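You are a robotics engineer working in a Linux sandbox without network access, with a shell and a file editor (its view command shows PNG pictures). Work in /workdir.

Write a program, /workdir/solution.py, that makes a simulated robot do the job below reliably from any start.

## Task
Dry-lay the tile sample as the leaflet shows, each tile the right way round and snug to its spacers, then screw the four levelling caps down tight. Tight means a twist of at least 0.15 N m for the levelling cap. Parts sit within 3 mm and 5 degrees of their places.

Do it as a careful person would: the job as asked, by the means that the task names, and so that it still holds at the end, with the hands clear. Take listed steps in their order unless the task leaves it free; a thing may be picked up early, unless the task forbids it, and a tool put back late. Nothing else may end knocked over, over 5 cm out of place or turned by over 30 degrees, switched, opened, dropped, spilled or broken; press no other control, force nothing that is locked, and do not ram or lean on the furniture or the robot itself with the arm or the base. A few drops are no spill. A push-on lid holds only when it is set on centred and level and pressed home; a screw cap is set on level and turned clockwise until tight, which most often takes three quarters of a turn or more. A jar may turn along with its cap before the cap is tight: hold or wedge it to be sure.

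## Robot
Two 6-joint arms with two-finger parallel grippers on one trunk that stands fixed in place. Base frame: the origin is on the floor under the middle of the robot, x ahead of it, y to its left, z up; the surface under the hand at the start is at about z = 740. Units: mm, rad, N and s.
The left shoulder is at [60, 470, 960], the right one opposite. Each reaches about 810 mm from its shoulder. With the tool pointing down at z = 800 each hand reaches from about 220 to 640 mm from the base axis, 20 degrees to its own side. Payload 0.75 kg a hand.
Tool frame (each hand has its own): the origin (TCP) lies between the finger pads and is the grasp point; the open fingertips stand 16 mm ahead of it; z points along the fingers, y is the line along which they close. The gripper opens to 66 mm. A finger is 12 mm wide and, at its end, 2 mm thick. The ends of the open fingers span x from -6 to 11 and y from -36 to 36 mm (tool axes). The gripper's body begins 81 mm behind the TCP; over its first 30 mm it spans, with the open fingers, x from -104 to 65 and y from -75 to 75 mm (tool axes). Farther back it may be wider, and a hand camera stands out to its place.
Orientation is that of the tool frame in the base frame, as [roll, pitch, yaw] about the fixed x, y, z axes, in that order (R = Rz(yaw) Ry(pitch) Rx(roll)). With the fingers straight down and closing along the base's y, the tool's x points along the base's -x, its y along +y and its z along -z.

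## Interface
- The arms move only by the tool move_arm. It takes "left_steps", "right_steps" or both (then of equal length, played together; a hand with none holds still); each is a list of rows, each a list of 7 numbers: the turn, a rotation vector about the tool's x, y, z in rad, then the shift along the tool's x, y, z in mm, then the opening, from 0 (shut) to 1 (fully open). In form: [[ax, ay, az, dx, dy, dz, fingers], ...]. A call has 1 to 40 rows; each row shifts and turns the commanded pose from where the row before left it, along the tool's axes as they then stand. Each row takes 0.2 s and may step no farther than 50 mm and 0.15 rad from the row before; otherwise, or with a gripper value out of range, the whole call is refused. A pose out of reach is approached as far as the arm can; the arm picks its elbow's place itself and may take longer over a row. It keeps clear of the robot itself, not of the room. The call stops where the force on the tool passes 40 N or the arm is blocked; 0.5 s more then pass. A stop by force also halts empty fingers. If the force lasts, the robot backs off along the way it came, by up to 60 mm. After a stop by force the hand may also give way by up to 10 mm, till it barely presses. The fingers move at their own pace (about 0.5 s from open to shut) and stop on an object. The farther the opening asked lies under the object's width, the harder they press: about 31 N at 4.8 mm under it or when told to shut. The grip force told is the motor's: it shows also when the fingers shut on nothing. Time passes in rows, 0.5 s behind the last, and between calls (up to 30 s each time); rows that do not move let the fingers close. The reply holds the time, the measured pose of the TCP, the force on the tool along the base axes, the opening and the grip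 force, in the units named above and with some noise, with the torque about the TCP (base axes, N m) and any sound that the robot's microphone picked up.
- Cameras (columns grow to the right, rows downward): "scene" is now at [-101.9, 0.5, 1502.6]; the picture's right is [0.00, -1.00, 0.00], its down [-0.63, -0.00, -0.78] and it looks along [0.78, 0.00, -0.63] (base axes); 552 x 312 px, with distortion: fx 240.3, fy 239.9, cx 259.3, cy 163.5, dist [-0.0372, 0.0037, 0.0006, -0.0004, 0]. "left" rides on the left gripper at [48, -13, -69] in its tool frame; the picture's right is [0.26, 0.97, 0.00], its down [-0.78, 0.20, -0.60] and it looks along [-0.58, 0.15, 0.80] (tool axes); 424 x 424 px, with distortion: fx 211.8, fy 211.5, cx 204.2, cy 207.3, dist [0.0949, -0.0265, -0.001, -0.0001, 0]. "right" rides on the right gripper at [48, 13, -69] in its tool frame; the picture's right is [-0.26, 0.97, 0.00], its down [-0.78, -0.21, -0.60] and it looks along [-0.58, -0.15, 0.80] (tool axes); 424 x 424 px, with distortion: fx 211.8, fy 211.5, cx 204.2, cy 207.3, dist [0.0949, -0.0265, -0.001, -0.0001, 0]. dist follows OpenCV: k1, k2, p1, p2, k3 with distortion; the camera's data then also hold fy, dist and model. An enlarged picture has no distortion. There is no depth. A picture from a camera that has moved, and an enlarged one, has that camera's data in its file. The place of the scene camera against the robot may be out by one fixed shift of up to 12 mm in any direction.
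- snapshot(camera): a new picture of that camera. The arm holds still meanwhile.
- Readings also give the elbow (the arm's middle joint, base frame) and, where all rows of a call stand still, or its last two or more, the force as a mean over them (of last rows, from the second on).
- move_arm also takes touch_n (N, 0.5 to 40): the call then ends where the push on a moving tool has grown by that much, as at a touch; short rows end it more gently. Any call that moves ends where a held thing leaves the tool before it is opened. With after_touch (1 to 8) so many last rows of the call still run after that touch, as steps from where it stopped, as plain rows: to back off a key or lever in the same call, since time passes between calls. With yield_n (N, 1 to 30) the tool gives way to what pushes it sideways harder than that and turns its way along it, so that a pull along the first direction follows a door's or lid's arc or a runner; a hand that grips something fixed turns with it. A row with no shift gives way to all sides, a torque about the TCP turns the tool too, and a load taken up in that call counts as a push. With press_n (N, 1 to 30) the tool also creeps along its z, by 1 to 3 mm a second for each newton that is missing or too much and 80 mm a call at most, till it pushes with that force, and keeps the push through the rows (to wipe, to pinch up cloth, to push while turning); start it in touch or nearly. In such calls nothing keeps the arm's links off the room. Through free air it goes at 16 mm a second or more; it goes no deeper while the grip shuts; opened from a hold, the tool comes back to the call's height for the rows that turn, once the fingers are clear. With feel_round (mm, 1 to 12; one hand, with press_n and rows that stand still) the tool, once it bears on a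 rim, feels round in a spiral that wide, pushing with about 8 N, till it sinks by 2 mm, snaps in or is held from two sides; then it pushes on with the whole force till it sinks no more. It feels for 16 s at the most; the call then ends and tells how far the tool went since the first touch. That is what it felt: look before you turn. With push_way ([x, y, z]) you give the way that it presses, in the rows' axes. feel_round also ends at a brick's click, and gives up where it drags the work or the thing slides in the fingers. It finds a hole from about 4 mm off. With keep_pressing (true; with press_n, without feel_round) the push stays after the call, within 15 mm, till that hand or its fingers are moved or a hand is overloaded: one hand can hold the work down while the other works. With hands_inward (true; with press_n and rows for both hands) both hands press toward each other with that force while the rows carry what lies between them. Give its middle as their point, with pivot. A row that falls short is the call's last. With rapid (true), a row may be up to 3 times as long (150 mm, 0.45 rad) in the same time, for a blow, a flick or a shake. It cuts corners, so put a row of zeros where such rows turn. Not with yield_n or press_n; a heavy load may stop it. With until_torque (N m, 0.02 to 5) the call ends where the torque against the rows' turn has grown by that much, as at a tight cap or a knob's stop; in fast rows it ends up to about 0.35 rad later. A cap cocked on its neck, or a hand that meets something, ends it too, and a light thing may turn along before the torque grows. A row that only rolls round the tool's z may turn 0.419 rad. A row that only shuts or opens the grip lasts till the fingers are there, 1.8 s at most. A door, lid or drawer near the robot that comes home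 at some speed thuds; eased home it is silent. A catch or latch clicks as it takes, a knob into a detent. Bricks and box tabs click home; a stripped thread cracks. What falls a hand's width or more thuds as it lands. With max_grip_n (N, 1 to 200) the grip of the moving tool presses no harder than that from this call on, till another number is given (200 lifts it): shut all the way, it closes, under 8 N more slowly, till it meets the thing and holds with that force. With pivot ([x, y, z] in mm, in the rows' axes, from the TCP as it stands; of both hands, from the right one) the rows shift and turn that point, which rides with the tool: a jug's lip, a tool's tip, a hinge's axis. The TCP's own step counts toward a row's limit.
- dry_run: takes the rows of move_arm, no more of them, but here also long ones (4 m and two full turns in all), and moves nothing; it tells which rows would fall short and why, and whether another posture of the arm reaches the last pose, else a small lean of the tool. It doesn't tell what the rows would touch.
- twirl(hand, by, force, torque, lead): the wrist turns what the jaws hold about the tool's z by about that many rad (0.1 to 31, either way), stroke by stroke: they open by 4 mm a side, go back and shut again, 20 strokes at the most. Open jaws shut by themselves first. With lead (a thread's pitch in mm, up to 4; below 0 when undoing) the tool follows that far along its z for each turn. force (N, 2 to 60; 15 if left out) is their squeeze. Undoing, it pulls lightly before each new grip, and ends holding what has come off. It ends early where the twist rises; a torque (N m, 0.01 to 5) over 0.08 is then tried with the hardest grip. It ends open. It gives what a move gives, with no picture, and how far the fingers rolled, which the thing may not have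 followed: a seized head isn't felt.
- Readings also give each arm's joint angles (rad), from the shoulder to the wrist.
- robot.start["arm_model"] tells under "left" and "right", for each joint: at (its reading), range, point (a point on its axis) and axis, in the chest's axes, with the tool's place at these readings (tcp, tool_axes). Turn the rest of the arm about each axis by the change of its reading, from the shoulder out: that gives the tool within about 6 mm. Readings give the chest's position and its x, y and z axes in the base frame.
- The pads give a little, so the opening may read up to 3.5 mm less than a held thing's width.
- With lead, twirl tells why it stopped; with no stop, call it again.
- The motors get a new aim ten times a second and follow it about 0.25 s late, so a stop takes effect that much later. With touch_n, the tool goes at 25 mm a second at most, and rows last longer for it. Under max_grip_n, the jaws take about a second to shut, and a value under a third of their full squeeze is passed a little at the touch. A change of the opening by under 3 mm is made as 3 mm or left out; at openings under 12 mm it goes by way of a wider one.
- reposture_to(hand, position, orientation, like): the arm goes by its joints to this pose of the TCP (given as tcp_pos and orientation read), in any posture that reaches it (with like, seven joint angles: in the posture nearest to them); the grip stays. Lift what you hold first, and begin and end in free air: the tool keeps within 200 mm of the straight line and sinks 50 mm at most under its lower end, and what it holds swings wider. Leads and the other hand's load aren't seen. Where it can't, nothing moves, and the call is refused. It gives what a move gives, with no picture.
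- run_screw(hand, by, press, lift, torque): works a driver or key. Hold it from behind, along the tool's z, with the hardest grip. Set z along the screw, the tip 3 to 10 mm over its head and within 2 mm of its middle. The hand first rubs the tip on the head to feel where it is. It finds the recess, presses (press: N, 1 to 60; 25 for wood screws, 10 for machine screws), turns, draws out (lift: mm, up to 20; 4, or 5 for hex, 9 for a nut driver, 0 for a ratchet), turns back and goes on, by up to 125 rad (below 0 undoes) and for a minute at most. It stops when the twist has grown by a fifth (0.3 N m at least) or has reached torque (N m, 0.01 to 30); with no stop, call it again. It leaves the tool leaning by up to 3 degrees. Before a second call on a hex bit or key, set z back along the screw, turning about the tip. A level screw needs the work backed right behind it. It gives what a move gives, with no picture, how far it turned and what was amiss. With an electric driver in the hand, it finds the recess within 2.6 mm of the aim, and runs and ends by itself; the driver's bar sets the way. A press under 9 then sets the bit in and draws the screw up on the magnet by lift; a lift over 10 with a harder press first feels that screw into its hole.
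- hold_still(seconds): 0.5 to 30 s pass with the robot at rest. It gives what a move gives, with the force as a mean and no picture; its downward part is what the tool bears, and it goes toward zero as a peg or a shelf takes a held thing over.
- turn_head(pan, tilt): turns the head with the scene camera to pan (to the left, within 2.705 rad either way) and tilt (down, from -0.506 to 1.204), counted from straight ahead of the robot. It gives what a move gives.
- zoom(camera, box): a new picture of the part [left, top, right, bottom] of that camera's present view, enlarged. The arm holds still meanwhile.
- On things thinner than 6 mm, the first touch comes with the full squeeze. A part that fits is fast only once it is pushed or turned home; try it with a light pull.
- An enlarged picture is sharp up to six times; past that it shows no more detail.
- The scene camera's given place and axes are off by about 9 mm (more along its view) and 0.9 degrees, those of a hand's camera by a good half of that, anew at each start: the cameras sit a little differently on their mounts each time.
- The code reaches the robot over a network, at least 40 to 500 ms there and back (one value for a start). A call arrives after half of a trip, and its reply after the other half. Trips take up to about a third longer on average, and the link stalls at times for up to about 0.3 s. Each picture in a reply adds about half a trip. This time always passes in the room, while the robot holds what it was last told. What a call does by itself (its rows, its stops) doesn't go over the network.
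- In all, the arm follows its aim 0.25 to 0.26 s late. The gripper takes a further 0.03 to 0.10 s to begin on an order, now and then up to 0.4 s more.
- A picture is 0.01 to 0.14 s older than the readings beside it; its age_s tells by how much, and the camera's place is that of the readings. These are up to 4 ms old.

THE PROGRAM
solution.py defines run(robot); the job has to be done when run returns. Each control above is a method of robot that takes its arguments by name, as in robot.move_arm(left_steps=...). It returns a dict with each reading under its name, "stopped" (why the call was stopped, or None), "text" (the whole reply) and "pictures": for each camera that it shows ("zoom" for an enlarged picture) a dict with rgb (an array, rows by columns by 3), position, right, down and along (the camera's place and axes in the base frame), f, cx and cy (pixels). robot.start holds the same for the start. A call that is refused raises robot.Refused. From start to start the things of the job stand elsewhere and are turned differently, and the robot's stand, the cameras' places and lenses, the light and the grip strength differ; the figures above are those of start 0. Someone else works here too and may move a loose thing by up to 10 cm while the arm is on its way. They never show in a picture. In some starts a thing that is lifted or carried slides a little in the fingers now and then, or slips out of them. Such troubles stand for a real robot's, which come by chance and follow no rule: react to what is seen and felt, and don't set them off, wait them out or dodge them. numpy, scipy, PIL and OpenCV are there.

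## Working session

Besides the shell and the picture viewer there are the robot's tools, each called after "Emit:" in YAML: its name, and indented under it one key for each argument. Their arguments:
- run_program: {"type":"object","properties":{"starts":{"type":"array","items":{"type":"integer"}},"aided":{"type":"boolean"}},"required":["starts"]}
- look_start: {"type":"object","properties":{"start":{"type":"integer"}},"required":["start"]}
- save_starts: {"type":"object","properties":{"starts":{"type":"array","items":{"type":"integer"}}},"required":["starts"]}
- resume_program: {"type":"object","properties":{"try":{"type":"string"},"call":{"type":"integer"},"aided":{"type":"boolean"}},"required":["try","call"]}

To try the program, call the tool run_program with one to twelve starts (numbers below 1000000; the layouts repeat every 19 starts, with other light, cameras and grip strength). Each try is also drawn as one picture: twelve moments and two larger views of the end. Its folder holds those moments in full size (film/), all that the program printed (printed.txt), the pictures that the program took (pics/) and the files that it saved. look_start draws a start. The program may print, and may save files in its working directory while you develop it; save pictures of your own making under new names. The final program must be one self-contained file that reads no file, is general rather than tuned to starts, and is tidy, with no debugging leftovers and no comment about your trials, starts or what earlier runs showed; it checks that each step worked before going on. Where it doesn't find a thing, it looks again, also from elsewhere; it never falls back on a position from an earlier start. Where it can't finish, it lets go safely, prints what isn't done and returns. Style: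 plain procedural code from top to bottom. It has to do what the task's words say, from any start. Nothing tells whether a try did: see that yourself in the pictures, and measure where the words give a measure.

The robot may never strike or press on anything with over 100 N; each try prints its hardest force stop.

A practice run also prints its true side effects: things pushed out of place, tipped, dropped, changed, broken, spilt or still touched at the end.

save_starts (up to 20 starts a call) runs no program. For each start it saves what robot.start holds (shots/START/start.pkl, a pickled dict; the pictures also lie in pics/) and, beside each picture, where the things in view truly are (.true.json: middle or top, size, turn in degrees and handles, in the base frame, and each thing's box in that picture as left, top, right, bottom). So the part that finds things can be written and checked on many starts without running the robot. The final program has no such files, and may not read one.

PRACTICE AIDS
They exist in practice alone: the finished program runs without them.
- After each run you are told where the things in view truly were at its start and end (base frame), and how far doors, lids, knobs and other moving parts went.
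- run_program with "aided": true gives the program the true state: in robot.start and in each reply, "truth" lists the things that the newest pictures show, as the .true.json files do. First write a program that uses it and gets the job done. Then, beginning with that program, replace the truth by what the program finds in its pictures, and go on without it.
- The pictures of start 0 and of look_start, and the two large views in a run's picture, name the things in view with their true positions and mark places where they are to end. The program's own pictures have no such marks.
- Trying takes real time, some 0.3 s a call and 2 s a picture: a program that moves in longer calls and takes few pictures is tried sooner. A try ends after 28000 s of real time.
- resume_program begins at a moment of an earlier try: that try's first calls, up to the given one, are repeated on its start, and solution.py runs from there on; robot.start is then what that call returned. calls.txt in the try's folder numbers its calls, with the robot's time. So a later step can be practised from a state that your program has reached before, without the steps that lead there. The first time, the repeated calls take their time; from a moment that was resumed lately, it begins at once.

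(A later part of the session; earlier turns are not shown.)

```bash
cd /workdir && cat src/d_look.py
```

```text
# ---------------------------------------------------------------- looking

def box_around(pic, camera, middle, half, aspect):
    """The pixel box of a camera's plain picture that holds a ball about a point."""
    P = apply(inv(camera), middle)
    rows, columns = pic["rgb"].shape[:2]
    high = min(half * pic["f"] / max(P[2], 30.0), rows / 2)
    wide = min(high * aspect, columns / 2)
    u, v = np.clip(project(pic, P), (wide, high), (columns - wide, rows - high))
    return [int(u - wide), int(v - high), int(u + wide), int(v + high)]


def hide(pic, P):
    """Marks what lies behind some points, given in the camera's frame, as hidden."""
    P = P[P[:, 2] > 8]
    if len(P):
        cv2.fillConvexPoly(pic["hidden"], cv2.convexHull(project(pic, P).clip(-3000, 3000).astype(np.int32)), 1)


def hand_picture(arm, middle=None, half=60.0):
    """A picture of a hand's camera, enlarged about a point if one is given, and the camera's true pose."""
    robot, hand = arm["robot"], arm["hand"]
    in_tool = nudge(arm["model"][6:12]) @ arm["mount"]
    if middle is None:
        pic = robot.snapshot(camera=hand)["pictures"][hand]
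    else:
        box = box_around(arm["plain view"], true_pose(arm) @ in_tool, middle, half, 1.0)
        pic = robot.zoom(camera=hand, box=box)["pictures"]["zoom"]
    pic = dict(pic, read=given_camera(pic) @ inv(arm["mount"]), in_tool=in_tool)
    pic["hidden"] = np.zeros(pic["rgb"].shape[:2], np.uint8)
    for side in (-1, 1):
        hide(pic, apply(inv(in_tool), finger_outline(arm["width"], side)))
    return pic, true_pose(arm, pic["read"]) @ in_tool


def upright_outline(radius, low, high):
    return [(*rot_z(a)[:2, 0] * radius, z) for a in np.arange(12) * QUARTER / 3 for z in (low, high)]


def hide_caps(pic, camera, poses):
    for M in poses:
        hide(pic, apply(inv(camera) @ M, upright_outline(FLANGE_RADIUS, -CAP_HEIGHT, 0)))


def tile_picture(job, arm):
    """A plain picture of a hand's camera in which posts and caps count as hiding what is behind them."""
    pic, camera = hand_picture(arm)
    for k in range(4):
        post = inv(camera) @ arm["displaced"] @ place_of(job, "cap", k) @ shift(0, 0, -CAP_HEIGHT)
        hide(pic, apply(post, upright_outline(POST_RADIUS + 0.6, 0, POST_TOP)))
    caps = [part for part in job["parts"] if part["kind"] == "cap"]
    hide_caps(pic, camera, [cap["pose"] for cap in caps if cap["place"] is not None]
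              + [true_pose(arm) @ cap["in_tool"] for cap in caps if cap is arm["held"]])
    return pic, camera


def head_picture(job, middle, half):
    """An enlarged picture of the head camera about a point, and the camera's true pose."""
    robot = job["robot"]
    box = box_around(job["head view"], job["head fix"] @ given_camera(job["head view"]), middle, half, 1.75)
    pic = robot.zoom(camera="scene", box=box)["pictures"]["zoom"]
    return dict(pic, hidden=np.zeros(pic["rgb"].shape[:2], np.uint8)), job["head fix"] @ given_camera(pic)


def find_board(job):
    """Finds the board with the head camera, and corrects that camera's pose by it."""
    robot, ahead = job["robot"], (500, 0, FACE_Z)
    for pan, tilt in ((0.0, 0.82), (0.15, 0.7), (-0.15, 0.95)):
        robot.turn_head(pan=pan, tilt=tilt)
        robot.hold_still(seconds=0.5)
        job["head view"] = robot.snapshot(camera="scene")["pictures"]["scene"]
        job["head fix"] = np.eye(4)
        pic, camera = head_picture(job, ahead, 230)
        for guess in tile_candidates(pic, camera, "centre", ahead, (200, 300), np.arange(-40, 45, 8) * DEG, 3):
            pic, camera = head_picture(job, guess[:3, 3], 135)
            guess = fit_part(pic, camera, "centre", guess, (10, 10, 5, 0.01, 0.01, 0.1))[0]
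            seen, share, _ = fit_part(pic, camera, "centre", guess, (20, 20, 15, 0.03, 0.03, 0.1))
            note("board", seen[:3, 3], yaw_of(seen) / DEG, share)  #DEV
            if share > 0.45:
                ray = seen[:3, 3] - camera[:3, 3]
                x, y = seen[:2, 3] + 0.6 * ray[:2] / ray[2] * (FACE_Z - seen[2, 3])
                job["board"] = flat(x, y, FACE_Z, yaw_of(seen))
                job["head fix"] = job["board"] @ inv(seen)
                return
    raise Trouble("the board was not found")


def refit_model(arm):
    """Fits the arm's error model to all its views of the board."""
    def misses(x):
        model = x * MODEL_SPREAD
        in_tool = nudge(model[6:12]) @ arm["mount"]
        return np.concatenate([x] + [
            weight @ difference(board, true_pose(arm, given @ inv(arm["mount"]), model) @ in_tool @ seen)
            for given, seen, board, weight in arm["views"]])

    result = least_squares(misses, arm["model"] / MODEL_SPREAD, loss="soft_l1", f_scale=2.0, max_nfev=15)
    arm["model"] = result.x * MODEL_SPREAD
    return np.sqrt(np.mean(result.fun[len(MODEL_SPREAD):] ** 2))


def view_board(job, arm, doubt):
    """Measures the board from where the hand is and adds that view to the arm's; doubt is in mm."""
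    pic, camera = hand_picture(arm)
    board = job["board"]
    turn = doubt / 250
    guesses = [board]
    if doubt > 4:
        yaws = yaw_of(board) + np.arange(-12, 13, 4) * DEG
        guesses = tile_candidates(pic, camera, "centre", board[:3, 3], (2 * doubt + 10,) * 2, yaws, 2)
    for guess in guesses:
        spread = (doubt, doubt, doubt, turn, turn, turn)
        if doubt > 4:
            middle = MARKS["centre"][norm(MARKS["centre"][:, :2], axis=1) < PITCH]
            guess = fit_marks(pic, camera, guess, middle, spread, (7, 4, 2.5))[0]
        seen, share, covariance = fit_part(pic, camera, "centre", guess, np.multiply(spread, 3), 8 if doubt > 4 else 4)
        note("  view", round(share, 2), difference(board, seen) * [1, 1, 1, 57, 57, 57], np.sqrt(np.diag(covariance)) * [1, 1, 1, 57, 57, 57])  #DEV
        if share > 0.4:
            covariance = covariance + np.diag(np.r_[[0.2] * 3, [0.07 * DEG] * 3] ** 2)
            arm["mounts"].append(inv(arm["read"]) @ given_camera(pic))
            arm["mount"][:3, 3] = np.median([M[:3, 3] for M in arm["mounts"]], axis=0)
            arm["views"].append((given_camera(pic), inv(camera) @ seen, board, np.linalg.cholesky(inv(covariance)).T))
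            return True
    return False


def calibrate(job, arm):
    """Looks at the board from several postures to learn where the hand and its camera truly are."""
    hand, middle = arm["hand"], job["board"][:3, 3]
    toward = bearing(hand, middle)
    fit = np.inf
    postures = ((0, 15, 170), (-45, 10, 150), (45, 10, 150), (0, 35, 130), (-35, 32, 140), (35, 32, 140),
                (0, -5, 190), (-70, 0, 170), (70, 0, 170), (-20, 22, 200), (20, 22, 120), (0, 25, 160))
    for heading, lean, height in postures:
        R = leaning(toward + heading * DEG * SIDE[hand], lean * DEG)
        camera_at = arm["mount"][:3, 3]
        for back in range(60, 260, 10):
            eye = middle + (0, 0, height) - rot_z(toward + 0.6 * heading * DEG * SIDE[hand])[:, 0] * back
            goal = tool_at(eye, R, camera_at)
            if can_reach(arm, goal, 12):
                break
        else:
            continue
        goal[2, 3] = max(goal[2, 3], FACE_Z + 75)
        travel(job, arm, goal, still=4)
        if view_board(job, arm, (20, 12, 8, 5)[len(arm["views"])] if len(arm["views"]) < 4 else 4):
            fit = refit_model(arm)
        if len(arm["views"]) >= 8 and fit < 1.5:
            break
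    note("model", hand, round(fit, 2), arm["model"][:6] / DEG, arm["model"][6:9], arm["model"][9:12] / DEG, arm["model"][12:15], arm["model"][15:] / DEG)  #DEV
    if len(arm["views"]) < 5 or fit > 3:
        raise Trouble("the %s hand's camera could not make out the board" % hand)


def good_fit(kind, share, expected=False):
    return share > (0.42 if kind == "cap" else 0.58 if expected else 0.68)


def measure(pic, camera, kind, guess, doubt, tilt=0.02):
    """The pose of a part that is expected within some mm of a guess, or None if it is not seen there."""
    spread = (doubt, doubt, max(3, doubt - 2), tilt, tilt, 0 if kind == "cap" else 0.1)
    fits = [fit_part(pic, camera, kind, guess, spread, doubt + 2, 0.35)]
    if kind == "cap":
        guesses = [guess] + [guess @ shift(*(doubt * rot_z(k * QUARTER)[:, 0])) for k in range(4) if fits[0][1] < 0.6]
        guesses = [fit_part(pic, camera, kind, other, (doubt, doubt, 0, 0, 0, 0), 5)[0] for other in guesses]
        fits += [fit_part(pic, camera, kind, other, spread, 1.5) for other in guesses]
    elif fits[0][1] < 0.85:
        yaws = yaw_of(guess) + np.arange(-15, 16, 5) * DEG
        guesses = tile_candidates(pic, camera, kind, guess[:3, 3], (doubt + 6,) * 2, yaws, 2)
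        fits += [fit_part(pic, camera, kind, other, spread, 5, 0.35) for other in guesses]
    M, share, _ = max(fits, key=lambda fit: fit[1])
    note("  measure", kind, "share %.2f" % share, difference(guess, M) * [1, 1, 1, 57, 57, 57])  #DEV
    return M if good_fit(kind, share, expected=True) else None


def look_at(job, arm, kind, guess, doubt, tilt=0.02):
    """Measures a part with a hand's camera."""
    if kind == "cap":
        pic, camera = hand_picture(arm, apply(guess, (0, 0, -CAP_HEIGHT / 2)), 40 + doubt)
    else:
        pic, camera = tile_picture(job, arm)
    return measure(pic, camera, kind, guess, doubt, tilt)


def board_in(job, arm, pic, camera, without=None):
    """How a hand's picture shows the board displaced; the arm's small errors displace all else alike."""
    laid = [moved_marks(inv(job["board"]) @ part["pose"], MARKS[part["kind"]]) for part in job["parts"]
            if part["kind"] != "cap" and part is not without and (part["kind"], part["place"]) in job["passed"]]
    seen = fit_marks(pic, camera, arm["displaced"] @ job["board"], np.vstack([MARKS["centre"]] + laid),
                     (1.2, 1.2, 1.2, 0.006, 0.006, 0.006), (7, 4, 2.5, 2))[0]
    note("  board", difference(job["board"], seen) * [1, 1, 1, 57, 57, 57])  #DEV
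    arm["displaced"] = seen @ inv(job["board"])
    return arm["displaced"]


def levelled(M):
    return flat(*M[:3, 3], yaw_of(M))


def height_of(kind):
    return CAP_HEIGHT if kind == "cap" else TILE_THICK


def place_of(job, kind, k):
    """Where the k-th part of a kind belongs."""
    at = (PITCH / 2, PITCH / 2, CAP_HEIGHT) if kind == "cap" else (*HOME[kind], 0)
    return job["board"] @ flat(0, 0, 0, k * QUARTER) @ shift(*at)


def offset_of(place, M):
    """How far a pose is off a place, in the place's axes: x, y and yaw."""
    D = inv(place) @ M
    return np.array([D[0, 3], D[1, 3], yaw_of(D)])


def candidates(pic, camera, kind, middle, half, ground):
    level = np.r_[middle[:2], ground + height_of(kind)]
    if kind == "cap":
        return cap_candidates(pic, camera, level, half, 10)
    return tile_candidates(pic, camera, kind, level, half, np.arange(0, 360, 10) * DEG, 9, 2.0)


def excluded_by(other, part):
    """Whether a known part leaves no room for another; only one that lies askew may overlap it."""
    apart = (part["pose"] - other["pose"])[:3, 3]
    if part["askew"]:
        return part["kind"] == other["kind"] and norm(apart) < 15
    return norm(apart[:2]) < (30 if "cap" in (part["kind"], other["kind"]) else 45)


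def add_parts(job, found):
    """Notes the parts that were found, the clearest first, unless they are known already."""
    for part in sorted(found, key=lambda part: -part["share"]):
        if not any(excluded_by(other, part) for other in job["parts"]):
            job["parts"].append(part)


def ground_under(job, kind, M):
    """The level on which a part stands there; a cap within the pattern stands on the tiles."""
    out = abs(offset_of(job["board"], M)[:2]).max()
    return TABLE_Z if out > BOARD_HALF else FACE_Z if kind == "cap" and out < PITCH + TILE_HALF else BOARD_Z


def parts_in(job, pic, camera, middle, half, ground, kinds=KINDS):
    """The parts that a picture shows standing on a level about a point.

    A cap has no business on the board, and a tile that a hand's camera did not confirm may lie on top of something.
    """
    found = []
    for kind in kinds:
        guesses = candidates(pic, camera, kind, middle, half, ground)
        guesses += [place_of(job, kind, k) for k in range(4) if kind != "cap" and ground > TABLE_Z]
        for guess in guesses:
            M, share, _ = fit_part(pic, camera, kind, guess, (6, 6, 0, 0, 0, 0 if kind == "cap" else 0.15))
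            if good_fit(kind, share) and ground_under(job, kind, M) == ground:
                askew = kind == "cap" and ground > TABLE_Z
                if kind != "cap" and any(norm(M[:3, 3] - point) < 5 for point in job["unconfirmed"]):
                    free = fit_part(pic, camera, kind, M, (25, 25, 25, 0.2, 0.2, 0.2), 3)[0]
                    note("  free", kind, free[:3, 3] - M[:3, 3], tilt_of(free) / DEG)  #DEV
                    askew = free[2, 3] - M[2, 3] > 5 or tilt_of(free) > 2.5 * DEG
                    M = free if askew else M
                found.append({"kind": kind, "pose": M, "share": share, "place": None, "askew": askew})
    return found


def askew_in(job, pic, camera, middle, half, kind):
    """The parts of a kind that a picture shows tilted or on top of something, as they may lie after a fall."""
    known = [project(pic, apply(inv(camera), part["pose"][:3, 3])) for part in job["parts"]]
    spread = (15, 15, 15, 0.2, 0.2, 0 if kind == "cap" else 0.2)
    tilts = [np.zeros(3)] + [tilt * rot_z(k * 60 * DEG)[:, 0] for k in range(6) for tilt in (0.25, 0.55)]
    found = []
    for guess in candidates(pic, camera, kind, middle, half, BOARD_Z):
        P = apply(inv(camera), guess[:3, 3])
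        if all(norm(project(pic, P) - pixel) * P[2] / pic["f"] > 10 for pixel in known):
            fits = [fit_part(pic, camera, kind, guess @ nudge(np.r_[0, 0, 0, tilt]), spread) for tilt in tilts]
            M, share, _ = fit_part(pic, camera, kind, max(fits, key=lambda fit: fit[1])[0], spread, 3)
            laid = tilt_of(M) < 6 * DEG and any(norm((M - place_of(job, kind, k))[:3, 3]) < 8 for k in range(4))
            plausible = -6 < M[2, 3] - height_of(kind) - TABLE_Z < 65 and tilt_of(M) < 55 * DEG
            if good_fit(kind, share) and plausible and not laid:
                found.append({"kind": kind, "pose": M, "share": share, "place": None, "askew": True})
    return found


def part_at(job, kind, k):
    return next((part for part in job["parts"] if part["kind"] == kind and part["place"] == k), None)


def note_places(job):
    """Notes for each place the tile that lies in it, or by it and turned so that it can be slid in."""
    pairs = []
    for part, k in itertools.product(job["parts"], range(4)):
        if part["kind"] != "cap" and not part["askew"] and part["pose"][2, 3] > FACE_Z - 5:
            x, y, yaw = offset_of(place_of(job, part["kind"], k), part["pose"])
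            if abs(yaw) < 30 * DEG and x > -6 and (y > -6 or part["kind"] == "edge"):
                pairs.append((np.hypot(x, y), part, k))
    for _, part, k in sorted(pairs, key=lambda pair: pair[0]):
        if part_at(job, part["kind"], k) is None:
            part["place"] = k


def caps_on_posts(job, pic, camera):
    """The caps that a picture shows on the posts, each at its height."""
    caps = []
    for k in range(4):
        guesses = [shift(0, 0, gap) @ place_of(job, "cap", k) for gap in (0, THREAD_START / 2, THREAD_START, POST_TOP)]
        fits = [fit_part(pic, camera, "cap", guess, (0.3, 0.3, 4, 0, 0, 0), 3) for guess in guesses]
        M, share, _ = max(fits, key=lambda fit: fit[1])
        if share > 0.25: note("  post", k, "share %.2f height %.2f" % (share, cap_gap(M)))  #DEV
        if good_fit("cap", share):
            caps.append({"kind": "cap", "pose": M, "share": 1 + share, "place": k, "askew": False})
    return caps


def cap_gap(M):
    """How high a cap's foot is over the tiles."""
    return M[2, 3] - CAP_HEIGHT - FACE_Z


def missing(job):
    return [kind for kind in KINDS if sum(part["kind"] == kind for part in job["parts"]) < 4]


def view_from_above(job, arm, point):
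    """A hand's picture from over a point of the table, its camera, and the middle and size of what it covers."""
    travel(job, arm, pose(leaning(0.0, 0.0), point + 140 * UP), still=4)
    return (*hand_picture(arm), point + (120, 0, 0), (170, 200))


def survey(job):
    """Clears the head camera's view and finds all parts anew; for any that it misses, the hands' cameras look too."""
    for arm in job["arms"].values():
        park(job, arm)
    job["robot"].hold_still(seconds=0.5)
    centre = job["board"][:3, 3]
    pic, camera = head_picture(job, centre, 140)
    seen, share, _ = fit_part(pic, camera, "centre", job["board"], (2, 2, 2, 0.005, 0.005, 0.005), 4)
    note("  head board", "share %.2f" % share, difference(job["board"], seen) * [1, 1, 1, 57, 57, 57])  #DEV
    if share > 0.4:
        camera = job["board"] @ inv(seen) @ camera
    job["parts"] = caps_on_posts(job, pic, camera)
    hide_caps(pic, camera, [cap["pose"] for cap in job["parts"]])
    views = [(pic, camera, centre, (BOARD_HALF + 10,) * 2)]
    add_parts(job, parts_in(job, *views[0], BOARD_Z) + parts_in(job, *views[0], FACE_Z, ["cap"]))
    for x, y in itertools.product((20, -150, 170), (-280, 280)):
        if missing(job):
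            middle = centre + (x, y, -10)
            views.append((*head_picture(job, middle, 185), middle, (290, 300)))
            add_parts(job, parts_in(job, *views[-1], TABLE_Z))
    for arm, (x, y) in itertools.product(job["arms"].values(), ((-190, 270), (-90, 180), (-60, 310))):
        if missing(job) and arm["views"]:
            views.append(view_from_above(job, arm, centre + (x, -y * SIDE[arm["hand"]], 0)))
            add_parts(job, parts_in(job, *views[-1], TABLE_Z))
    for view, kind in itertools.product(views, KINDS):
        if kind in missing(job):
            add_parts(job, askew_in(job, *view, kind))
    note_places(job)
    note("survey", "".join(sorted(p["kind"][:2] if p["kind"] != "edge" else "E" for p in job["parts"])).replace("ca", "K").replace("co", "C"), "min share %.2f" % min(p["share"] for p in job["parts"] if p["kind"] != "cap"), *["ASKEW %s %s %.0f" % (p["kind"], p["pose"][:3, 3].round(), tilt_of(p["pose"]) / DEG) for p in job["parts"] if p["askew"]], *["%s%d(%.1f %.1f %.1f)" % (p["kind"][0], p["place"], *(offset_of(place_of(job, p["kind"], p["place"]), p["pose"]) * [1, 1, 57.3])) for p in sorted(job["parts"], key=lambda p: (p["kind"] != "edge", p["place"] or 0)) if p["place"] is not None and p["kind"] != "cap"])  #DEV
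```

```bash
cd /workdir && cat src/c_arm.py
```

```text
# ---------------------------------------------------------------- moving an arm

# An arm's error model: joint offsets, camera shift and turn, shift of the base, bending of three joints.
MODEL_SPREAD = np.r_[np.array([1.5, 1, 1, 3, 3, 3]) * DEG, [4] * 3, [0.45 * DEG] * 3, 20, 20, 4, [0.15 * DEG] * 3]
JOINT_RANGE = np.array([[-170, -100, 15, -170, 3, -173], [170, 69.9, 175, 170, 125, 173]]) * DEG
STIFFNESS = np.array([69, 220, 197, 75, 110, 10]) * 1000.0


class Trouble(Exception):
    """A step did not work out."""


def reading_of(reply, hand):
    return pose(Rotation.from_euler("xyz", reply[hand + "_orientation"]).as_matrix(), reply[hand + "_tcp_pos"])


def new_arm(robot, hand):
    read = reading_of(robot.start, hand)
    mount = inv(read) @ given_camera(robot.start["pictures"][hand])
    return {"robot": robot, "hand": hand, "read": read, "aim": read, "mounts": [mount], "mount": mount.copy(),
            "plain view": robot.start["pictures"][hand],
            "width": robot.start[hand + "_grip_width"], "opening": FULL_OPEN, "reply": robot.start,
            "model": np.zeros(len(MODEL_SPREAD)), "views": [], "way": np.zeros(6), "held": None,
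            "displaced": np.eye(4)}


def joint_errors(model, q):
    upper, fore, tool = np.sin([q[1] + ELBOW_SET, q[1] + q[2], q[1] + q[2] + q[4]])
    bends = model[15:18] * (3 * (upper - 0.8), 2 * fore + tool - 2.3, 2 * (tool - 0.3))
    return model[:6] + (0, bends[0], bends[1], 0, bends[2], 0)


def true_pose(arm, read=None, model=None):
    """Where the tool truly is at a reading."""
    model = arm["model"] if model is None else model
    q = joints_for(arm["hand"], arm["read"] if read is None else read)
    return shift(*model[12:15]) @ forward(arm["hand"], q + joint_errors(model, q))


def joints_to_read(arm, M):
    """What the joints read when the tool truly is at M."""
    q = joints_for(arm["hand"], shift(*-arm["model"][12:15]) @ M)
    return q - joint_errors(arm["model"], q)


def can_reach(arm, M, spare=0.0):
    if not 240 < norm(wrist_of(M) - arm["model"][12:15] - shoulder(arm["hand"])) < WRIST_REACH - spare:
        return False
    q = joints_to_read(arm, M) / DEG
    return q[1] < 69 and abs(q[3]) < 80 and 12 < q[4] < 118 and abs(q[5]) < 166


def lead(arm, q, way):
    """How far the command has to lie beyond the joints to move them the given ways against friction and weight."""
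    out = norm(forward(arm["hand"], q)[:2, 3] - shoulder(arm["hand"])[:2])
    friction = np.array([0.25, 0.1 + 0.0012 * out, 0.42, 0.15, 0.1, 0.2]) * DEG
    return np.array([0, 0.06 - 0.0024 * out, -0.68, 0, -0.12, 0]) * DEG + way * friction


def aim_for(arm, command):
    """The pose to command for these joint angles; a command beyond a joint's range would be lost track of."""
    return forward(arm["hand"], np.clip(command, *JOINT_RANGE))


def take_reply(arm, reply):
    hand = arm["hand"]
    arm.update(reply=reply, read=reading_of(reply, hand), width=reply[hand + "_grip_width"])
    if reply["stopped"]:
        arm.update(aim=arm["read"], way=np.zeros(6))
    return reply["stopped"]


def send(arm, aims, still=0):
    """Commands a series of poses, as the motors read them; gives the reason if the arm was stopped."""
    rows, last = [], arm["aim"]
    for aim in aims:
        step = difference(last, aim)
        n = int(np.ceil(max(norm(step[:3]) / 48, norm(step[3:]) / 0.145, 1e-3)))
        for k in range(n):
            turned = nudge(step * k / n)[:3, :3]
            rows.append([*(step[3:] / n), *(turned.T @ step[:3] / n), arm["opening"] / FULL_OPEN])
        last = aim
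    rows += [[0, 0, 0, 0, 0, 0, arm["opening"] / FULL_OPEN]] * still
    for k in range(0, len(rows), 40):
        steps = {arm["hand"] + "_steps": [[float(v) for v in row] for row in rows[k:k + 40]]}
        stopped = take_reply(arm, arm["robot"].move_arm(**steps))
        if stopped:
            note("stopped", arm["hand"], stopped)  #DEV
            return stopped
    arm["aim"] = last
    return None


def follow(arm, poses, still=0, wrench=np.zeros(6)):
    """Takes the tool through true poses, one a row, while its tip exerts a wrench (N, N mm; base axes)."""
    turning = joints_for(arm["hand"], arm["read"])
    aims = []
    for M in poses:
        q = joints_to_read(arm, M)
        moving = abs(q - turning) > 0.05 * DEG
        arm["way"] = np.where(moving, np.sign(q - turning), arm["way"])
        turning = np.where(moving, q, turning)
        aims.append(aim_for(arm, q + lead(arm, q, arm["way"]) + jacobian(arm["hand"], q).T @ wrench / STIFFNESS))
    return send(arm, aims, still)


def eased(n):
    t = np.arange(1, n + 1) / n
    return 0.3 * t + 0.7 * t * t * (3 - 2 * t)


def straight(A, B, step=18.0, turn=0.08):
    """Poses that take the fingertips in a line from A to B."""
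    a, b = apply(A, TIP), apply(B, TIP)
    spin = difference(A, B)[3:]
    n = int(np.ceil(max(norm(b - a) / step, norm(spin) / turn, 1e-3)))
    return [tool_at(a + t * (b - a), (A @ nudge(np.r_[0, 0, 0, t * spin]))[:3, :3]) for t in eased(n)]


def miss_of(arm, goal, point=TIP):
    """Shift of a tool point and turn, in base axes, that would bring the tool to the goal."""
    M = true_pose(arm)
    return np.r_[apply(goal, point) - apply(M, point), rotvec(goal[:3, :3] @ M[:3, :3].T)]


def settle(arm, goal, level=1.0, height=1.5, angle=0.8 * DEG, point=TIP, tries=8):
    """Trims the pose till it is within the tolerances, with as few of the stiff big joints as will do."""
    hand = arm["hand"]
    weights = 1 / np.array([level, level, height, angle, angle, angle])
    for attempt in range(tries + 1):
        miss = miss_of(arm, goal, point) * weights
        if max(norm(miss[:2]), abs(miss[2]), norm(miss[3:])) < 1:
            note("  settled", attempt, miss[:3] / weights[:3], miss[3:] / weights[3:] / DEG)  #DEV
            return True
        if attempt == tries:
            break
        q = joints_for(hand, arm["read"])
        J = jacobian(hand, q, point) * weights[:, None]
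        options = []
        for used in itertools.product((False, True), repeat=3):
            used = np.r_[used, [True] * 3]
            dq = np.zeros(6)
            dq[used] = np.linalg.solve(J[:, used].T @ J[:, used] + np.eye(used.sum()) * 300, J[:, used].T @ miss)
            scatter = np.where(dq * arm["way"] < 0, 0.14, 0.07) * DEG * used * norm(J, axis=0)
            options.append((norm(J @ dq - miss) ** 2 + norm(scatter[:3]) ** 2 * 0.6, dq))
        dq = min(options, key=lambda option: option[0])[1]
        moving = abs(dq) > 0.03 * DEG
        way = np.where(moving, np.sign(dq), arm["way"])
        command = joints_for(hand, arm["aim"]) + dq * moving + 0.8 * (lead(arm, q, way) - lead(arm, q, arm["way"]))
        if attempt:
            command += np.where(stuck & (way == arm["way"]) & moving, way * 0.08 * DEG, 0)
        arm["way"] = way
        if send(arm, [aim_for(arm, command)], still=2):
            return False
        stuck = moving & ((joints_for(hand, arm["read"]) - q) * way < 0.35 * abs(dq))
    note("  not settled", miss[:3] / weights[:3], miss[3:] / weights[3:] / DEG)  #DEV
    return False


def sink(arm, depth):
    """Lowers a settled tool slowly; joints that hardly have to move keep their trim."""
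    q = joints_for(arm["hand"], arm["read"])
    dq = joints_to_read(arm, shift(0, 0, -depth) @ true_pose(arm)) - q
    way = np.where(abs(dq) > 0.04 * depth * DEG, np.sign(dq), arm["way"])
    command = joints_for(arm["hand"], arm["aim"]) + 0.9 * (lead(arm, q, way) - lead(arm, q, arm["way"]))
    arm["way"] = way
    return send(arm, [aim_for(arm, command + t * dq) for t in np.linspace(0, 1, int(depth / 1.5) + 1)], still=2)


def go_to(arm, goal, step=18.0, still=2):
    """A straight move through free air."""
    if follow(arm, straight(true_pose(arm), goal, step), still):
        raise Trouble("the %s arm was stopped: %s" % (arm["hand"], arm["reply"]["stopped"]))
    note("  go", arm["hand"], apply(goal, TIP), "miss", miss_of(arm, goal)[:3])  #DEV


def set_fingers(arm, opening, still=3):
    arm["opening"] = float(np.clip(opening, 0, FULL_OPEN))
    send(arm, [], still)
    return arm["width"]


def swing(hand, A, B):
    """Poses from A to B that stay within reach and within the wrist's range, and keep a held thing level."""
    ends = []
    for M in (A, B):
        heading = heading_of(M)
        lean = np.arctan2(M[:3, 2] @ rot_z(heading)[:, 0], -M[2, 2])
        w = wrist_of(M) - shoulder(hand)
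        waist = np.arctan2(w[1], w[0])
        ends.append(np.r_[waist, np.hypot(w[0], w[1]), M[2, 3], wrap(heading - waist), lean,
                          rotvec(leaning(heading, lean).T @ M[:3, :3])])
    change = ends[1] - ends[0]
    turn = max(abs(change[0] + change[3]) + abs(change[4]), 1.3 * abs(change[3]))
    poses = []
    for t in eased(int(np.ceil(max(norm(B[:3, 3] - A[:3, 3]) / 24, turn / 0.1, 2)))):
        waist, out, z, heading, lean, *rest = ends[0] + t * change
        R = leaning(waist + heading, lean) @ nudge(np.r_[0, 0, 0, rest])[:3, :3]
        height = z - HAND * R[2, 2] - shoulder(hand)[2]
        out = min(out, np.sqrt((WRIST_REACH + 2) ** 2 - height ** 2))
        poses.append(pose(R, shoulder(hand) + rot_z(waist) @ (out, 0, height) + HAND * R[:, 2]))
    return poses


# ---------------------------------------------------------------- keeping clear

def finger_outline(width, side, depth=66.0):
    """Points on the surface of one wedge-shaped finger, in the tool's frame."""
    back = np.arange(0, depth, 4.0)
    half, thick = TIP_HALF_WIDTH + 0.36 * back, 2 + 0.36 * back
    return np.vstack([np.c_[TIP[0] + u * half, side * (width / 2 + v * thick), TIP[2] - back]
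                      for u, v in ((-1, 0), (-1, 1), (1, 0), (1, 1), (1, 0.5), (0, 0), (0, 1))])


@functools.lru_cache(maxsize=64)
def hand_balls(hand, width):
    """The hand as balls (x, y, z, radius) in the tool's frame: fingers, camera, bracket, wrist and rail."""
    fingers = np.vstack([finger_outline(width, side) for side in (-1, 1)])
    balls = [(54, 14 * SIDE[hand], -77, 17), (40, 8 * SIDE[hand], -85, 8), (-80, 0, -130, 36), (0, 0, -170, 50)]
    balls += [(x, y, -92, 14) for x in (-12, 24) for y in range(-66, 67, 22)]
    balls += [(x, side * (width / 2 + y), -58, 12) for x in (-10, 22) for y in (8, 18) for side in (-1, 1)]
    return np.vstack([np.c_[fingers, np.zeros(len(fingers))], balls])


@functools.lru_cache(maxsize=4)
def part_balls(kind):
    """The lower outline of a part as balls in its own frame."""
    if kind == "cap":
        a = np.arange(12) * np.pi / 6
        return np.c_[FLANGE_RADIUS * np.cos(a), FLANGE_RADIUS * np.sin(a), 0 * a - CAP_HEIGHT, 0 * a]
    steps = np.linspace(-TILE_HALF, TILE_HALF, 9)
    return np.array([(x, y, -TILE_THICK, 0) for x in steps for y in steps])


def moved_balls(M, balls):
    return np.c_[apply(M, balls[:, :3]), balls[:, 3]]


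def prism(M, half_x, half_y, rounding=0.0):
    return M[0, 3], M[1, 3], M[2, 3], yaw_of(M), half_x, half_y, rounding


def spacers(job):
    prisms = []
    for k in range(4):
        M = job["board"] @ flat(0, 0, 0, k * QUARTER) @ shift(PITCH / 2, PITCH / 2, 0)
        low = M @ shift(0, 0, -5)
        prisms += [prism(M @ shift(0, 0, POST_TOP), 0, 0, POST_RADIUS),
                   prism(low, SPACER_ARM, 1.5), prism(low, 1.5, SPACER_ARM)]
    return prisms


def part_prisms(part):
    M = shift(0, 0, TILE_HALF * np.sin(tilt_of(part["pose"]))) @ part["pose"]
    if part["kind"] == "cap":
        return [prism(M, 0, 0, CAP_RADIUS), prism(M @ shift(0, 0, FLANGE_HEIGHT - CAP_HEIGHT), 0, 0, FLANGE_RADIUS)]
    return [prism(M, TILE_HALF, TILE_HALF)]


def obstacles(job, without=None, above=0.0):
    """All that stands higher than a level, as upright prisms: top centre, yaw, half sizes and rounding."""
    board = job["board"]
    prisms = spacers(job) + [prism(board, TILE_HALF, TILE_HALF),
                             prism(board @ shift(0, 0, -TILE_THICK), BOARD_HALF, BOARD_HALF)]
    for part in job["parts"]:
        if part is not without:
            prisms += part_prisms(part)
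    return np.array([p for p in prisms if p[2] > above + 5])


def distances(balls, prisms):
    """Level distance and height of each ball's centre from each prism."""
    dx, dy = balls[:, None, 0] - prisms[:, 0], balls[:, None, 1] - prisms[:, 1]
    c, s = np.cos(prisms[:, 3]), np.sin(prisms[:, 3])
    x, y = abs(c * dx + s * dy) - prisms[:, 4], abs(c * dy - s * dx) - prisms[:, 5]
    level = np.hypot(np.maximum(x, 0), np.maximum(y, 0)) + np.minimum(np.maximum(x, y), 0) - prisms[:, 6]
    return level, balls[:, None, 2] - prisms[:, 2]


def clearance(balls, prisms):
    level, above = distances(balls, prisms)
    gap = np.hypot(np.maximum(level, 0), np.maximum(above, 0)) + np.minimum(np.maximum(level, above), 0)
    return (gap - balls[:, None, 3]).min()


def rise_needed(balls, prisms, beside, over):
    level, above = distances(balls, prisms)
    return np.where(level - balls[:, None, 3] < beside, over + balls[:, None, 3] - above, -1e3).max()


def travel(job, arm, goal, still=2):
    """Takes the hand, with what it holds, up, across and down to the goal, clear of all that stands about."""
    start = true_pose(arm)
    balls = hand_balls(arm["hand"], arm["width"])
    held = arm["held"]
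    if held:
        balls = np.vstack([balls, moved_balls(held["in_tool"], part_balls(held["kind"]))])
    prisms = np.vstack([obstacles(job, held), prism(shift(0, 0, TABLE_Z + CAP_HEIGHT - 6), 5e3, 5e3)])
    across = [start] + swing(arm["hand"], start, goal)
    lifts = np.array([max(0.0, rise_needed(moved_balls(M, balls), prisms, 22, 14 if held else 24)) for M in across])
    heights = np.array([M[2, 3] for M in across]) + lifts
    heights = np.minimum(np.maximum.accumulate(heights), np.maximum.accumulate(heights[::-1])[::-1])
    heights = np.max([np.r_[heights[1:], heights[-1]], heights, np.r_[heights[0], heights[:-1]]], axis=0)
    across = [shift(0, 0, z - M[2, 3]) @ M for M, z in zip(across, heights)]
    path = straight(start, across[0], 14) + across[1:] + straight(across[-1], goal, 14)
    if follow(arm, path, still):
        raise Trouble("the %s arm was stopped: %s" % (arm["hand"], arm["reply"]["stopped"]))
    note("  travel", arm["hand"], apply(goal, TIP), "miss", miss_of(arm, goal)[:3], "rows", len(path))  #DEV


def parking(hand):
    """A pose out of the head camera's view of the table and out of the other hand's way."""
    return pose(leaning(0.0, 0.0), (310, -470 * SIDE[hand], 960))


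def park(job, arm):
    """Parks the hand, and commands that pose outright so that the sum of its steps starts afresh."""
    robot, hand = job["robot"], arm["hand"]
    if norm(true_pose(arm)[:3, 3] - parking(hand)[:3, 3]) > 60:
        travel(job, arm, parking(hand), still=0)
        position, angles = arm["aim"][:3, 3], Rotation.from_matrix(arm["aim"][:3, :3]).as_euler("xyz")
        with contextlib.suppress(robot.Refused):
            take_reply(arm, robot.reposture_to(hand=hand, position=position.tolist(), orientation=angles.tolist(),
                                               like=arm["reply"][hand + "_joint angles"]))
        arm.update(way=np.zeros(6), displaced=np.eye(4))
```

```bash
cd /workdir && cat src/g_slide.py src/h_cap.py; cat dev/sum.sh dev/r2.py dev/devhead.py; ls runs | tail -5
```

```text
# ---------------------------------------------------------------- sliding a tile home

PRESS_N, DRAG_N, FRICTION_RADIUS = 16.0, 6.4, 25.0
STEEPEST, LONGEST_STROKE = 1.25, 13.0
SPACER_TIP_X = 10.0 - TILE_HALF
ENTRY_TILT = 2.5 * DEG


def exert(arm, G, wrench, still=1):
    """Commands a true pose in which the fingertips exert a wrench; pressing down eases the joints' friction."""
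    q = joints_to_read(arm, G)
    torques = jacobian(arm["hand"], q, LOW_TIP).T @ wrench
    if send(arm, [aim_for(arm, q + lead(arm, q, 0.72 * arm["way"]) + torques / STIFFNESS)], still):
        raise Trouble("the %s arm was stopped: %s" % (arm["hand"], arm["reply"]["stopped"]))


def set_ways(arm, G, onward):
    """Notes which way each joint has to turn from pose G onward."""
    dq = joints_to_read(arm, onward) - joints_to_read(arm, G)
    arm["way"] = np.where(abs(dq) > 0.04 * DEG, np.sign(dq), arm["way"])


def rocking_torque(arm):
    """The torque about the heading by which the tile pushes harder on one fingertip than on the other, in N mm."""
    M, force, torque = true_pose(arm), arm["reply"][arm["hand"] + "_force"], arm["reply"][arm["hand"] + "_ft_torque"]
    return (1000 * np.array(torque) - np.cross(M[:3, :3] @ LOW_TIP, force)) @ rot_z(heading_of(M))[:, 0]


def stroke_towards(arm, start, goal, outward):
    """The next stroke from a point towards a goal.

    To and from its shoulder the arm is stiff. Across that it is too soft to steer, so that way it goes in a zigzag,
    outward first.
    """
    axes = rot_z(bearing(arm["hand"], start))[:2, :2]
    stiff, soft = (goal - start) @ axes
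    if abs(soft) > STEEPEST * abs(stiff):
        way = np.copysign(1, outward @ axes[:, 0] if abs(soft) > 4 * abs(stiff) and outward.any() else stiff)
        soft = np.copysign(abs(soft) + STEEPEST * stiff * way, soft) / 2
        stiff = way * abs(soft) / STEEPEST
    length = np.hypot(stiff, soft)
    return axes @ (stiff, soft) * np.clip(length, 3 if outward.any() else 5.5, LONGEST_STROKE) / length


def drag(arm, hold, goal, outward):
    """Drags the pressed tile towards a pose in one quick stroke; under a slow one the fingertips might slip."""
    M = true_pose(arm)
    now = M @ hold["grip"]
    to_tool = inv(now) @ tool_at(apply(M, LOW_TIP), leaning(heading_of(M), hold["lean"]), LOW_TIP)
    radial, tangential = rot_z(bearing(arm["hand"], now[:3, 3]))[:2, :2].T
    stroke = stroke_towards(arm, now[:2, 3], goal[:2, 3], outward)
    most = 0.6 * DEG * norm(stroke)
    turn = np.clip(1.2 * wrap(yaw_of(goal) - yaw_of(now)), -most, most)
    friction = np.r_[stroke, FRICTION_RADIUS * turn]
    friction *= hold["friction"] / norm(friction)
    torque = hold["rock"] * rot_z(heading_of(M))[:, 0] + FRICTION_RADIUS * friction[2] * UP
    hold["wrench"] = np.r_[friction[:2], -PRESS_N, torque]
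    target = flat(*(now[:2, 3] + stroke + hold["lag"] * radial), hold["z"], yaw_of(now) + turn) @ to_tool
    set_ways(arm, M, target)
    exert(arm, target, hold["wrench"])
    went = (true_pose(arm) @ hold["grip"] - now)[:2, 3]
    due = stroke * (went @ radial) / (stroke @ radial)
    behind = (due - went) @ tangential * np.sign(stroke @ tangential)
    hold["lag"] = np.clip(hold["lag"] + 0.4 * (stroke - went) @ radial, -3, 3)
    hold["friction"] = np.clip(hold["friction"] + 0.1 * behind, 5, 8)
    hold["rock"] = np.clip(hold["rock"] + 0.3 * rocking_torque(arm), -500, 500)
    note("     flick %.1f at %.0f went %.1f %.1f turn %.1f lag %.1f fr %.1f rock %.0f" % (norm(stroke), np.arctan2(stroke @ tangential, stroke @ radial) / DEG, went @ stroke / norm(stroke), (stroke[0] * went[1] - stroke[1] * went[0]) / norm(stroke), turn / DEG, hold["lag"], hold["friction"], hold["rock"]))  #DEV


def snugness(offset):
    """Under 1 where a tile is as snug as it should be."""
    return max(norm(offset[:2]) / 1.2, abs(offset[2]) / (1.6 * DEG))


def edge_goal(offset):
    """Where to drag an edge tile next. It gets between its two spacer tips a little turned, one front corner first."""
    x, y, yaw = offset
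    side = -np.sign(yaw) if abs(yaw) > DEG else np.sign(y) or 1
    first, second = apply(flat(x, y, 0, yaw), [(-TILE_HALF, way * side * TILE_HALF, 0) for way in (-1, 1)])
    depth, gap = SPACER_TIP_X - first[0], side * first[1] + TILE_HALF
    staging = np.array([15, side * 3.5, -side * ENTRY_TILT])
    if SPACER_TIP_X - second[0] > 1.5 or (depth > 0 and abs(gap) < 1.3):
        if abs(yaw) > 4.5 * DEG:
            return np.array([x + 11, 0.3 * y, 0.3 * yaw])
        if depth > 8.5 and abs(yaw) > 2 * DEG:
            return np.array([7.0, 0, -0.3 * yaw])
        return np.array([x - 4.5 if abs(yaw) > 2 * DEG and x < 11 else -2.5, 0, -0.3 * yaw])
    if depth > -1.5 and 0 < gap < 20 and abs(yaw) < 6 * DEG:
        return np.array([x - 1.5 - max(0.0, -depth), y - side * (gap + 1), -side * ENTRY_TILT])
    if depth > -2.5:
        return np.array([x + depth + 6, y, yaw + np.clip(staging[2] - yaw, -2 * DEG, 2 * DEG)])
    if gap > 56 or gap < -25:
        return np.array([max(17 + TILE_HALF * np.sin(abs(yaw)), min(x, 24)), np.sign(y) * (45 if gap > 0 else 15), yaw])
    if abs(yaw) > 4.5 * DEG and abs(y) < 18:
        return staging + ((14, 0, 0) if x < 22 else 0)
    if not -0.5 < gap < 9 or depth < -9:
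        return staging + (TILE_HALF * np.sin(abs(yaw)), 0, 0)
    return np.array([x + depth - 3, y - side * (gap - 2), -side * ENTRY_TILT])


def corner_goal(offset):
    """Where to drag a corner tile next. It has to come in clear of its neighbours, and square."""
    x, y, yaw = offset
    clear = 3 + TILE_HALF * abs(np.sin(yaw))
    if min(x, y) < clear - 4 and max(x, y) > 8:
        return np.array([max(x + 1, clear + 2), max(y + 1, clear + 2), 0])
    if max(x, y) > 16:
        return np.array([clear + 3, clear + 3, 0])
    if abs(yaw) > 1.4 * DEG:
        return np.array([x + 7, y + 7, 0]) if max(x, y) < 7 else np.array([2, 2, 0])
    left = np.maximum([x, y], 0.05)
    return np.r_[np.minimum([x, y], 0) - 2.5 * left / norm(left) - 0.6, 0]


def next_goal(kind, offset, farthest, stuck=False):
    """Where to drag a tile next. An edge tile that has stuck askew between its spacers is eased back and squared."""
    if stuck and kind == "edge" and abs(offset[2]) > 1.2 * DEG:
        return offset * (1, -0.3, -0.3) + (2, 0, 0)
    step = (edge_goal if kind == "edge" else corner_goal)(offset) - offset
    return offset + step * min(1, farthest / norm(step[:2]))


def lies_aside(kind, offset):
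    return kind == "edge" and abs(offset[1]) > 15


def path_ahead(kind, offset):
    """The offsets that a tile is to pass under one press: up to the front of its place, or from there right in."""
    path, aside = [offset], lies_aside(kind, offset)
    while len(path) < 24 and (lies_aside(kind, path[-1] * 1.3) if aside else norm(path[-1][:2]) > 9):
        path.append(next_goal(kind, path[-1], 6))
    return path if aside else path + [path[-1] * (0.7, 0, 0.7), np.array([-2.0, -2.0 * (kind == "corner"), 0])]


def slide_home(job, tile):
    """Presses two fingertips on a tile that lies by its place and slides it in, looking after each stretch."""
    kind, home = tile["kind"], place_of(job, tile["kind"], tile["place"])
    path = path_ahead(kind, offset_of(home, tile["pose"]))
    arm, opening, grip = plan_press(job, tile, [home @ flat(x, y, 0, yaw) for x, y, yaw in path])
    prisms = obstacles(job, tile, FACE_Z)
    work_with(job, arm)
    arm["opening"] = opening
    travel(job, arm, shift(0, 0, 14) @ tile["pose"] @ inv(grip), still=3)
    pic, camera = tile_picture(job, arm)
    seen = measure(pic, camera, kind, board_in(job, arm, pic, camera, tile) @ tile["pose"], 5)
    if seen is None or norm(seen[:2, 3] - tile["pose"][:2, 3]) > 7 or abs(offset_of(tile["pose"], seen)[2]) > 6 * DEG:
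        job["unconfirmed"].append(tile["pose"][:3, 3])
        raise Trouble("the tile does not lie as expected")
    tile["pose"] = levelled(seen)
    G = tile["pose"] @ inv(grip)
    settle(arm, shift(0, 0, 8) @ G, 1.5, 4.0, 1.0 * DEG, tries=4)
    follow(arm, straight(true_pose(arm), G, 3), 1)
    hold = {"lag": 0.8, "friction": DRAG_N, "rock": 0.0, "z": seen[2, 3], "lean": np.arccos(-G[2, 2]),
            "wrench": np.array([0, 0, -PRESS_N, 0, 0, 0])}
    exert(arm, true_pose(arm), hold["wrench"])
    pushed_from = np.inf
    for _ in range(20):
        pic, camera = tile_picture(job, arm)
        seen = measure(pic, camera, kind, tile["pose"], 4)
        if seen is None:
            break
        tile["pose"] = flat(*seen[:2, 3], hold["z"], yaw_of(seen))
        place = board_in(job, arm, pic, camera, tile) @ home
        offset = offset_of(place, seen)
        hold["grip"] = inv(true_pose(arm)) @ tile["pose"]
        margin = rim_margin(hold["grip"], opening)
        for farthest in (LONGEST_STROKE, 10, 7, 4):
            x, y, yaw = next_goal(kind, offset, farthest, stuck=abs(pushed_from - offset[0]) < 1)
            goal = flat(*apply(place, (x, y, 0))[:2], hold["z"], yaw_of(place) + yaw)
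            G = goal @ inv(hold["grip"])
            room = clearance(moved_balls(G, hand_balls(arm["hand"], opening)), prisms) if can_reach(arm, G) else -np.inf
            if room > 1:
                break
        note("  slide", kind, tile["place"], offset * [1, 1, 57.3], "slip", difference(grip, hold["grip"])[[0, 1, 5]] * [1, 1, 57.3], "rim %.0f room %.0f" % (margin, room), "t %.0f" % arm["reply"]["clock"], np.array([x, y, yaw * 57.3]) if snugness(offset) >= 0.7 else "snug")  #DEV
        if snugness(offset) < 0.7 or margin < 2.5 or room <= 1:
            break
        if opening < 40 and lies_aside(kind, path[0]) and not lies_aside(kind, offset):
            break
        homing = min(x, y) < 0 if kind == "corner" else x < min(6.5, offset[0] - 3)
        pushed_from = offset[0] if homing else np.inf
        drag(arm, hold, goal, place[:2, :2] @ (1, kind == "corner") * (not homing))
        tile["pose"] = levelled(true_pose(arm) @ hold["grip"])
    G = true_pose(arm)
    for share in (0.5, 0.0):
        exert(arm, G, share * hold["wrench"] * (0.6, 0.6, 1, 0, 0, 0), 0)
    rise(arm, 14)


# ---------------------------------------------------------------- putting a cap on and screwing it down

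TIGHT_NM, SEAT_PUSH = 0.36, np.array([0, 0, -3.0, 0, 0, 0])
# A cap that touches the post slides away from the arm, so the search begins a little short of it.
SEARCH = [(-0.9, 0)] * 3 + [(-0.9, 0) + r * rot_z(a * DEG)[:2, 0]
                            for r in (1.2, 2.2) for a in (0, 180, 60, 240, 120, 300)]


def mouth_of(arm):
    """Where the middle of the held cap's foot is."""
    return apply(true_pose(arm) @ arm["held"]["in_tool"], (0, 0, -CAP_HEIGHT))


def cap_over(arm, foot, gap, turn=0.0):
    """The tool pose that holds the cap's foot at a height over a pose."""
    return foot @ flat(0, 0, gap + CAP_HEIGHT, turn) @ inv(arm["held"]["in_tool"])


def creep_down(arm, foot):
    """Brings the held cap down to just over the post in small steps, so that no joint has to turn back at the end."""
    mouth = apply(arm["held"]["in_tool"], (0, 0, -CAP_HEIGHT))
    for _ in range(3):
        settle(arm, cap_over(arm, foot, POST_TOP + 9), 0.7, 1.5, DEG, mouth, tries=3)
        for _ in range(10):
            gap = mouth_of(arm)[2] - foot[2, 3]
            if gap < POST_TOP + 2.8:
                break
            settle(arm, cap_over(arm, foot, gap - 1.6), 0.45, 0.7, DEG, mouth, tries=1)
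        if norm(mouth_of(arm)[:2] - foot[:2, 3]) < 0.8:
            break


def put_on_post(job, arm, grip, goal):
    """Lowers the held cap over a post till it rests on the thread, starts it there and lets go."""
    travel(job, arm, shift(0, 0, POST_TOP + 9) @ goal @ inv(grip), still=3)
    for aside in SEARCH:
        check_hold(arm)
        post = levelled(board_in(job, arm, *tile_picture(job, arm)) @ goal @ shift(0, 0, -CAP_HEIGHT))
        if not can_reach(arm, cap_over(arm, post, THREAD_START)):
            raise Trouble("the cap has turned too far in the fingers")
        creep_down(arm, post @ shift(*aside, 0))
        note("  post over", apply(inv(post), mouth_of(arm)), np.array(aside))  #DEV
        sink(arm, mouth_of(arm)[2] - post[2, 3] - POST_TOP + 7)
        note("  post gap", apply(inv(post), mouth_of(arm)))  #DEV
        if mouth_of(arm)[2] - post[2, 3] < POST_TOP - 2.8:
            down = [cap_over(arm, post, gap) for gap in np.arange(POST_TOP - 8, THREAD_START - 3, -2)]
            follow(arm, down, 2, SEAT_PUSH)
            note("  post gap", apply(inv(post), mouth_of(arm)))  #DEV
            if mouth_of(arm)[2] - post[2, 3] < THREAD_START + 5:
                turns = [turn for turn in np.arange(-5, -31, -5) * DEG
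                         if can_reach(arm, cap_over(arm, post, THREAD_START, turn))]
                follow(arm, [cap_over(arm, post, THREAD_START - 2, turn) for turn in turns], 1, SEAT_PUSH)
                return let_go(arm, shift(0, 0, THREAD_START) @ goal)
        go_to(arm, cap_over(arm, post, POST_TOP + 9), 5, still=3)
    raise Trouble("the cap did not go on to its post")


def twist_of(arm):
    """The torque with which the cap holds against a clockwise turn."""
    return arm["reply"][arm["hand"] + "_ft_torque"][2]


def screw_down(job, cap):
    """Turns a cap that sits on its post clockwise, stroke by stroke, till it is tight on two grips in a row."""
    gap = max(0.0, cap_gap(cap["pose"]))
    _, arm, grip, _ = cap_endings(job, cap["place"], cap)[0]
    _, first, last = stroke_for(job, arm, cap, place_of(job, "cap", cap["place"])[:3, 3], grip)
    note("screw", cap["place"], arm["hand"], "gap %.1f stroke %.0f" % (gap, (first - last) / DEG), "lean %.0f" % (np.arccos(-grip[2, 2]) / DEG))  #DEV
    work_with(job, arm)
    arm["opening"] = OPEN_TO_LEAVE["cap"]
    start = flat(*cap["pose"][:3, 3], (first + last) / 2)
    travel(job, arm, shift(0, 0, 26) @ start @ inv(grip), still=3)
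    seat = (board_in(job, arm, *tile_picture(job, arm)) @ place_of(job, "cap", cap["place"]))[:3, 3]
    to_go, turned, stops = gap / THREAD_PITCH * 2 * np.pi, 0.0, 0

    def tool_for(heading):
        return flat(*seat + (0, 0, max(0.0, gap - turned / (2 * np.pi) * THREAD_PITCH)), heading) @ inv(grip)

    def sweep(a, b):
        return [tool_for(heading) for heading in np.linspace(a, b, 2 + int(abs(b - a) / (8 * DEG)))[1:]]

    heading = yaw_of(start)
    go_to(arm, tool_for(heading), 6)
    while stops < 2 and turned < to_go + 2 * np.pi:
        follow(arm, sweep(heading, first), 1)
        settle(arm, tool_for(first), 2.2, 1.8, 2 * DEG, tries=3)
        set_fingers(arm, 0, 1)
        if not holds(arm, "cap"):
            raise Trouble("the fingers did not get hold of the cap")
        heading, twist = first, 0.0
        if turned + first - last < to_go - 150 * DEG:
            follow(arm, sweep(first, last), 1, SEAT_PUSH)
            heading, twist = last, twist_of(arm)
        while heading > last + 1.5 * DEG and twist < TIGHT_NM:
            heading -= (5 if twist < 0.17 and not stops else 2) * DEG
            follow(arm, [tool_for(heading)], 1, SEAT_PUSH)
            twist = twist_of(arm)
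            if TRACE: note("      %.0f %.2f" % ((first - heading) / DEG, twist))  #DEV
        turned += first - heading
        stops = 0 if twist < TIGHT_NM else stops + 1 if first - heading < 20 * DEG else 1
        note("  stroke %.0f turned %.0f twist %.2f width %.1f" % ((first - heading) / DEG, turned / DEG, twist, arm["width"]), miss_of(arm, tool_for(heading))[:3])  #DEV
        set_fingers(arm, OPEN_TO_LEAVE["cap"], 1)
    rise(arm, CAP_HEIGHT)
    if stops < 2:
        raise Trouble("the cap did not get tight")
    job["tight"].add(cap["place"])
#!/bin/bash
for d in /workdir/runs/$1_start*; do f=$d/printed.txt
echo "== ${d##*_} $(grep -a "^passed" $f | tr -d "'(){} " | sed 's/passed//; s/edge,/e/g; s/corner,/c/g; s/cap,/k/g; s/[eck][0-3]:1,\?//g') relays $(grep -ac "relay \[" $f) posts $(grep -ac "post over" $f) slides $(grep -ac "^  slide" $f) maxtw $(grep -a "^  stroke" $f | awk '{print $6}' | sort -n | tail -1) minshare $(grep -a "^  measure" $f | awk '$2!="cap"{print $4}' | sort -n | head -1)/$(grep -a "^  measure cap" $f | awk '{print $4}' | sort -n | head -1) fit $(grep -a "^model" $f | awk '{printf "%s ",$3}')"
grep -a "Trying\|Giving\|Not done\|Traceback\|ASKEW\|  free" $f | cut -c1-110 | sort | uniq -c; done
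TRACE = True
_run = run
def run(robot):
    try:
        _run(robot)
    except Exception:
        import traceback; print(traceback.format_exc())
    finally:
        print("\n" * 3000)

import pickle, os, time
np.set_printoptions(precision=2, suppress=True, linewidth=220)
def note(*a): print(*a)
LOG = []
def save_job(job, name):
    d = {k: v for k, v in job.items() if k not in ("robot", "arms")}
    d["arms"] = {h: {k: v for k, v in a.items() if k != "robot"} for h, a in job["arms"].items()}
    pickle.dump(d, open(name + ".pkl", "wb"))
    pickle.dump(LOG, open("log.pkl", "wb"))
    print("saved", name, "at clock", max(a["reply"]["clock"] for a in job["arms"].values()))
def load_job(robot, path):
    job = pickle.load(open(path, "rb")); job["robot"] = robot
    for a in job["arms"].values(): a["robot"] = robot
    return job
_take_reply = take_reply
def take_reply(arm, reply):
    LOG.append((arm["hand"], arm["aim"].copy(), {k: v for k, v in reply.items() if k not in ("pictures", "truth")}))
    return _take_reply(arm, reply)
def state(arm, tag=""):
    r = arm["reply"]; h = arm["hand"]; M = true_pose(arm)
    print(tag, "t", r["clock"], "tip", apply(M, TIP), "F", np.array(r[h + "_force"]), "T", np.array(r[h + "_ft_torque"]), "w", r[h + "_grip_width"], r[h + "_finger_force"])
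TRACE, INFO = False, {}
050_start134
050_start135
050_start136
050_start137
050_start146
```

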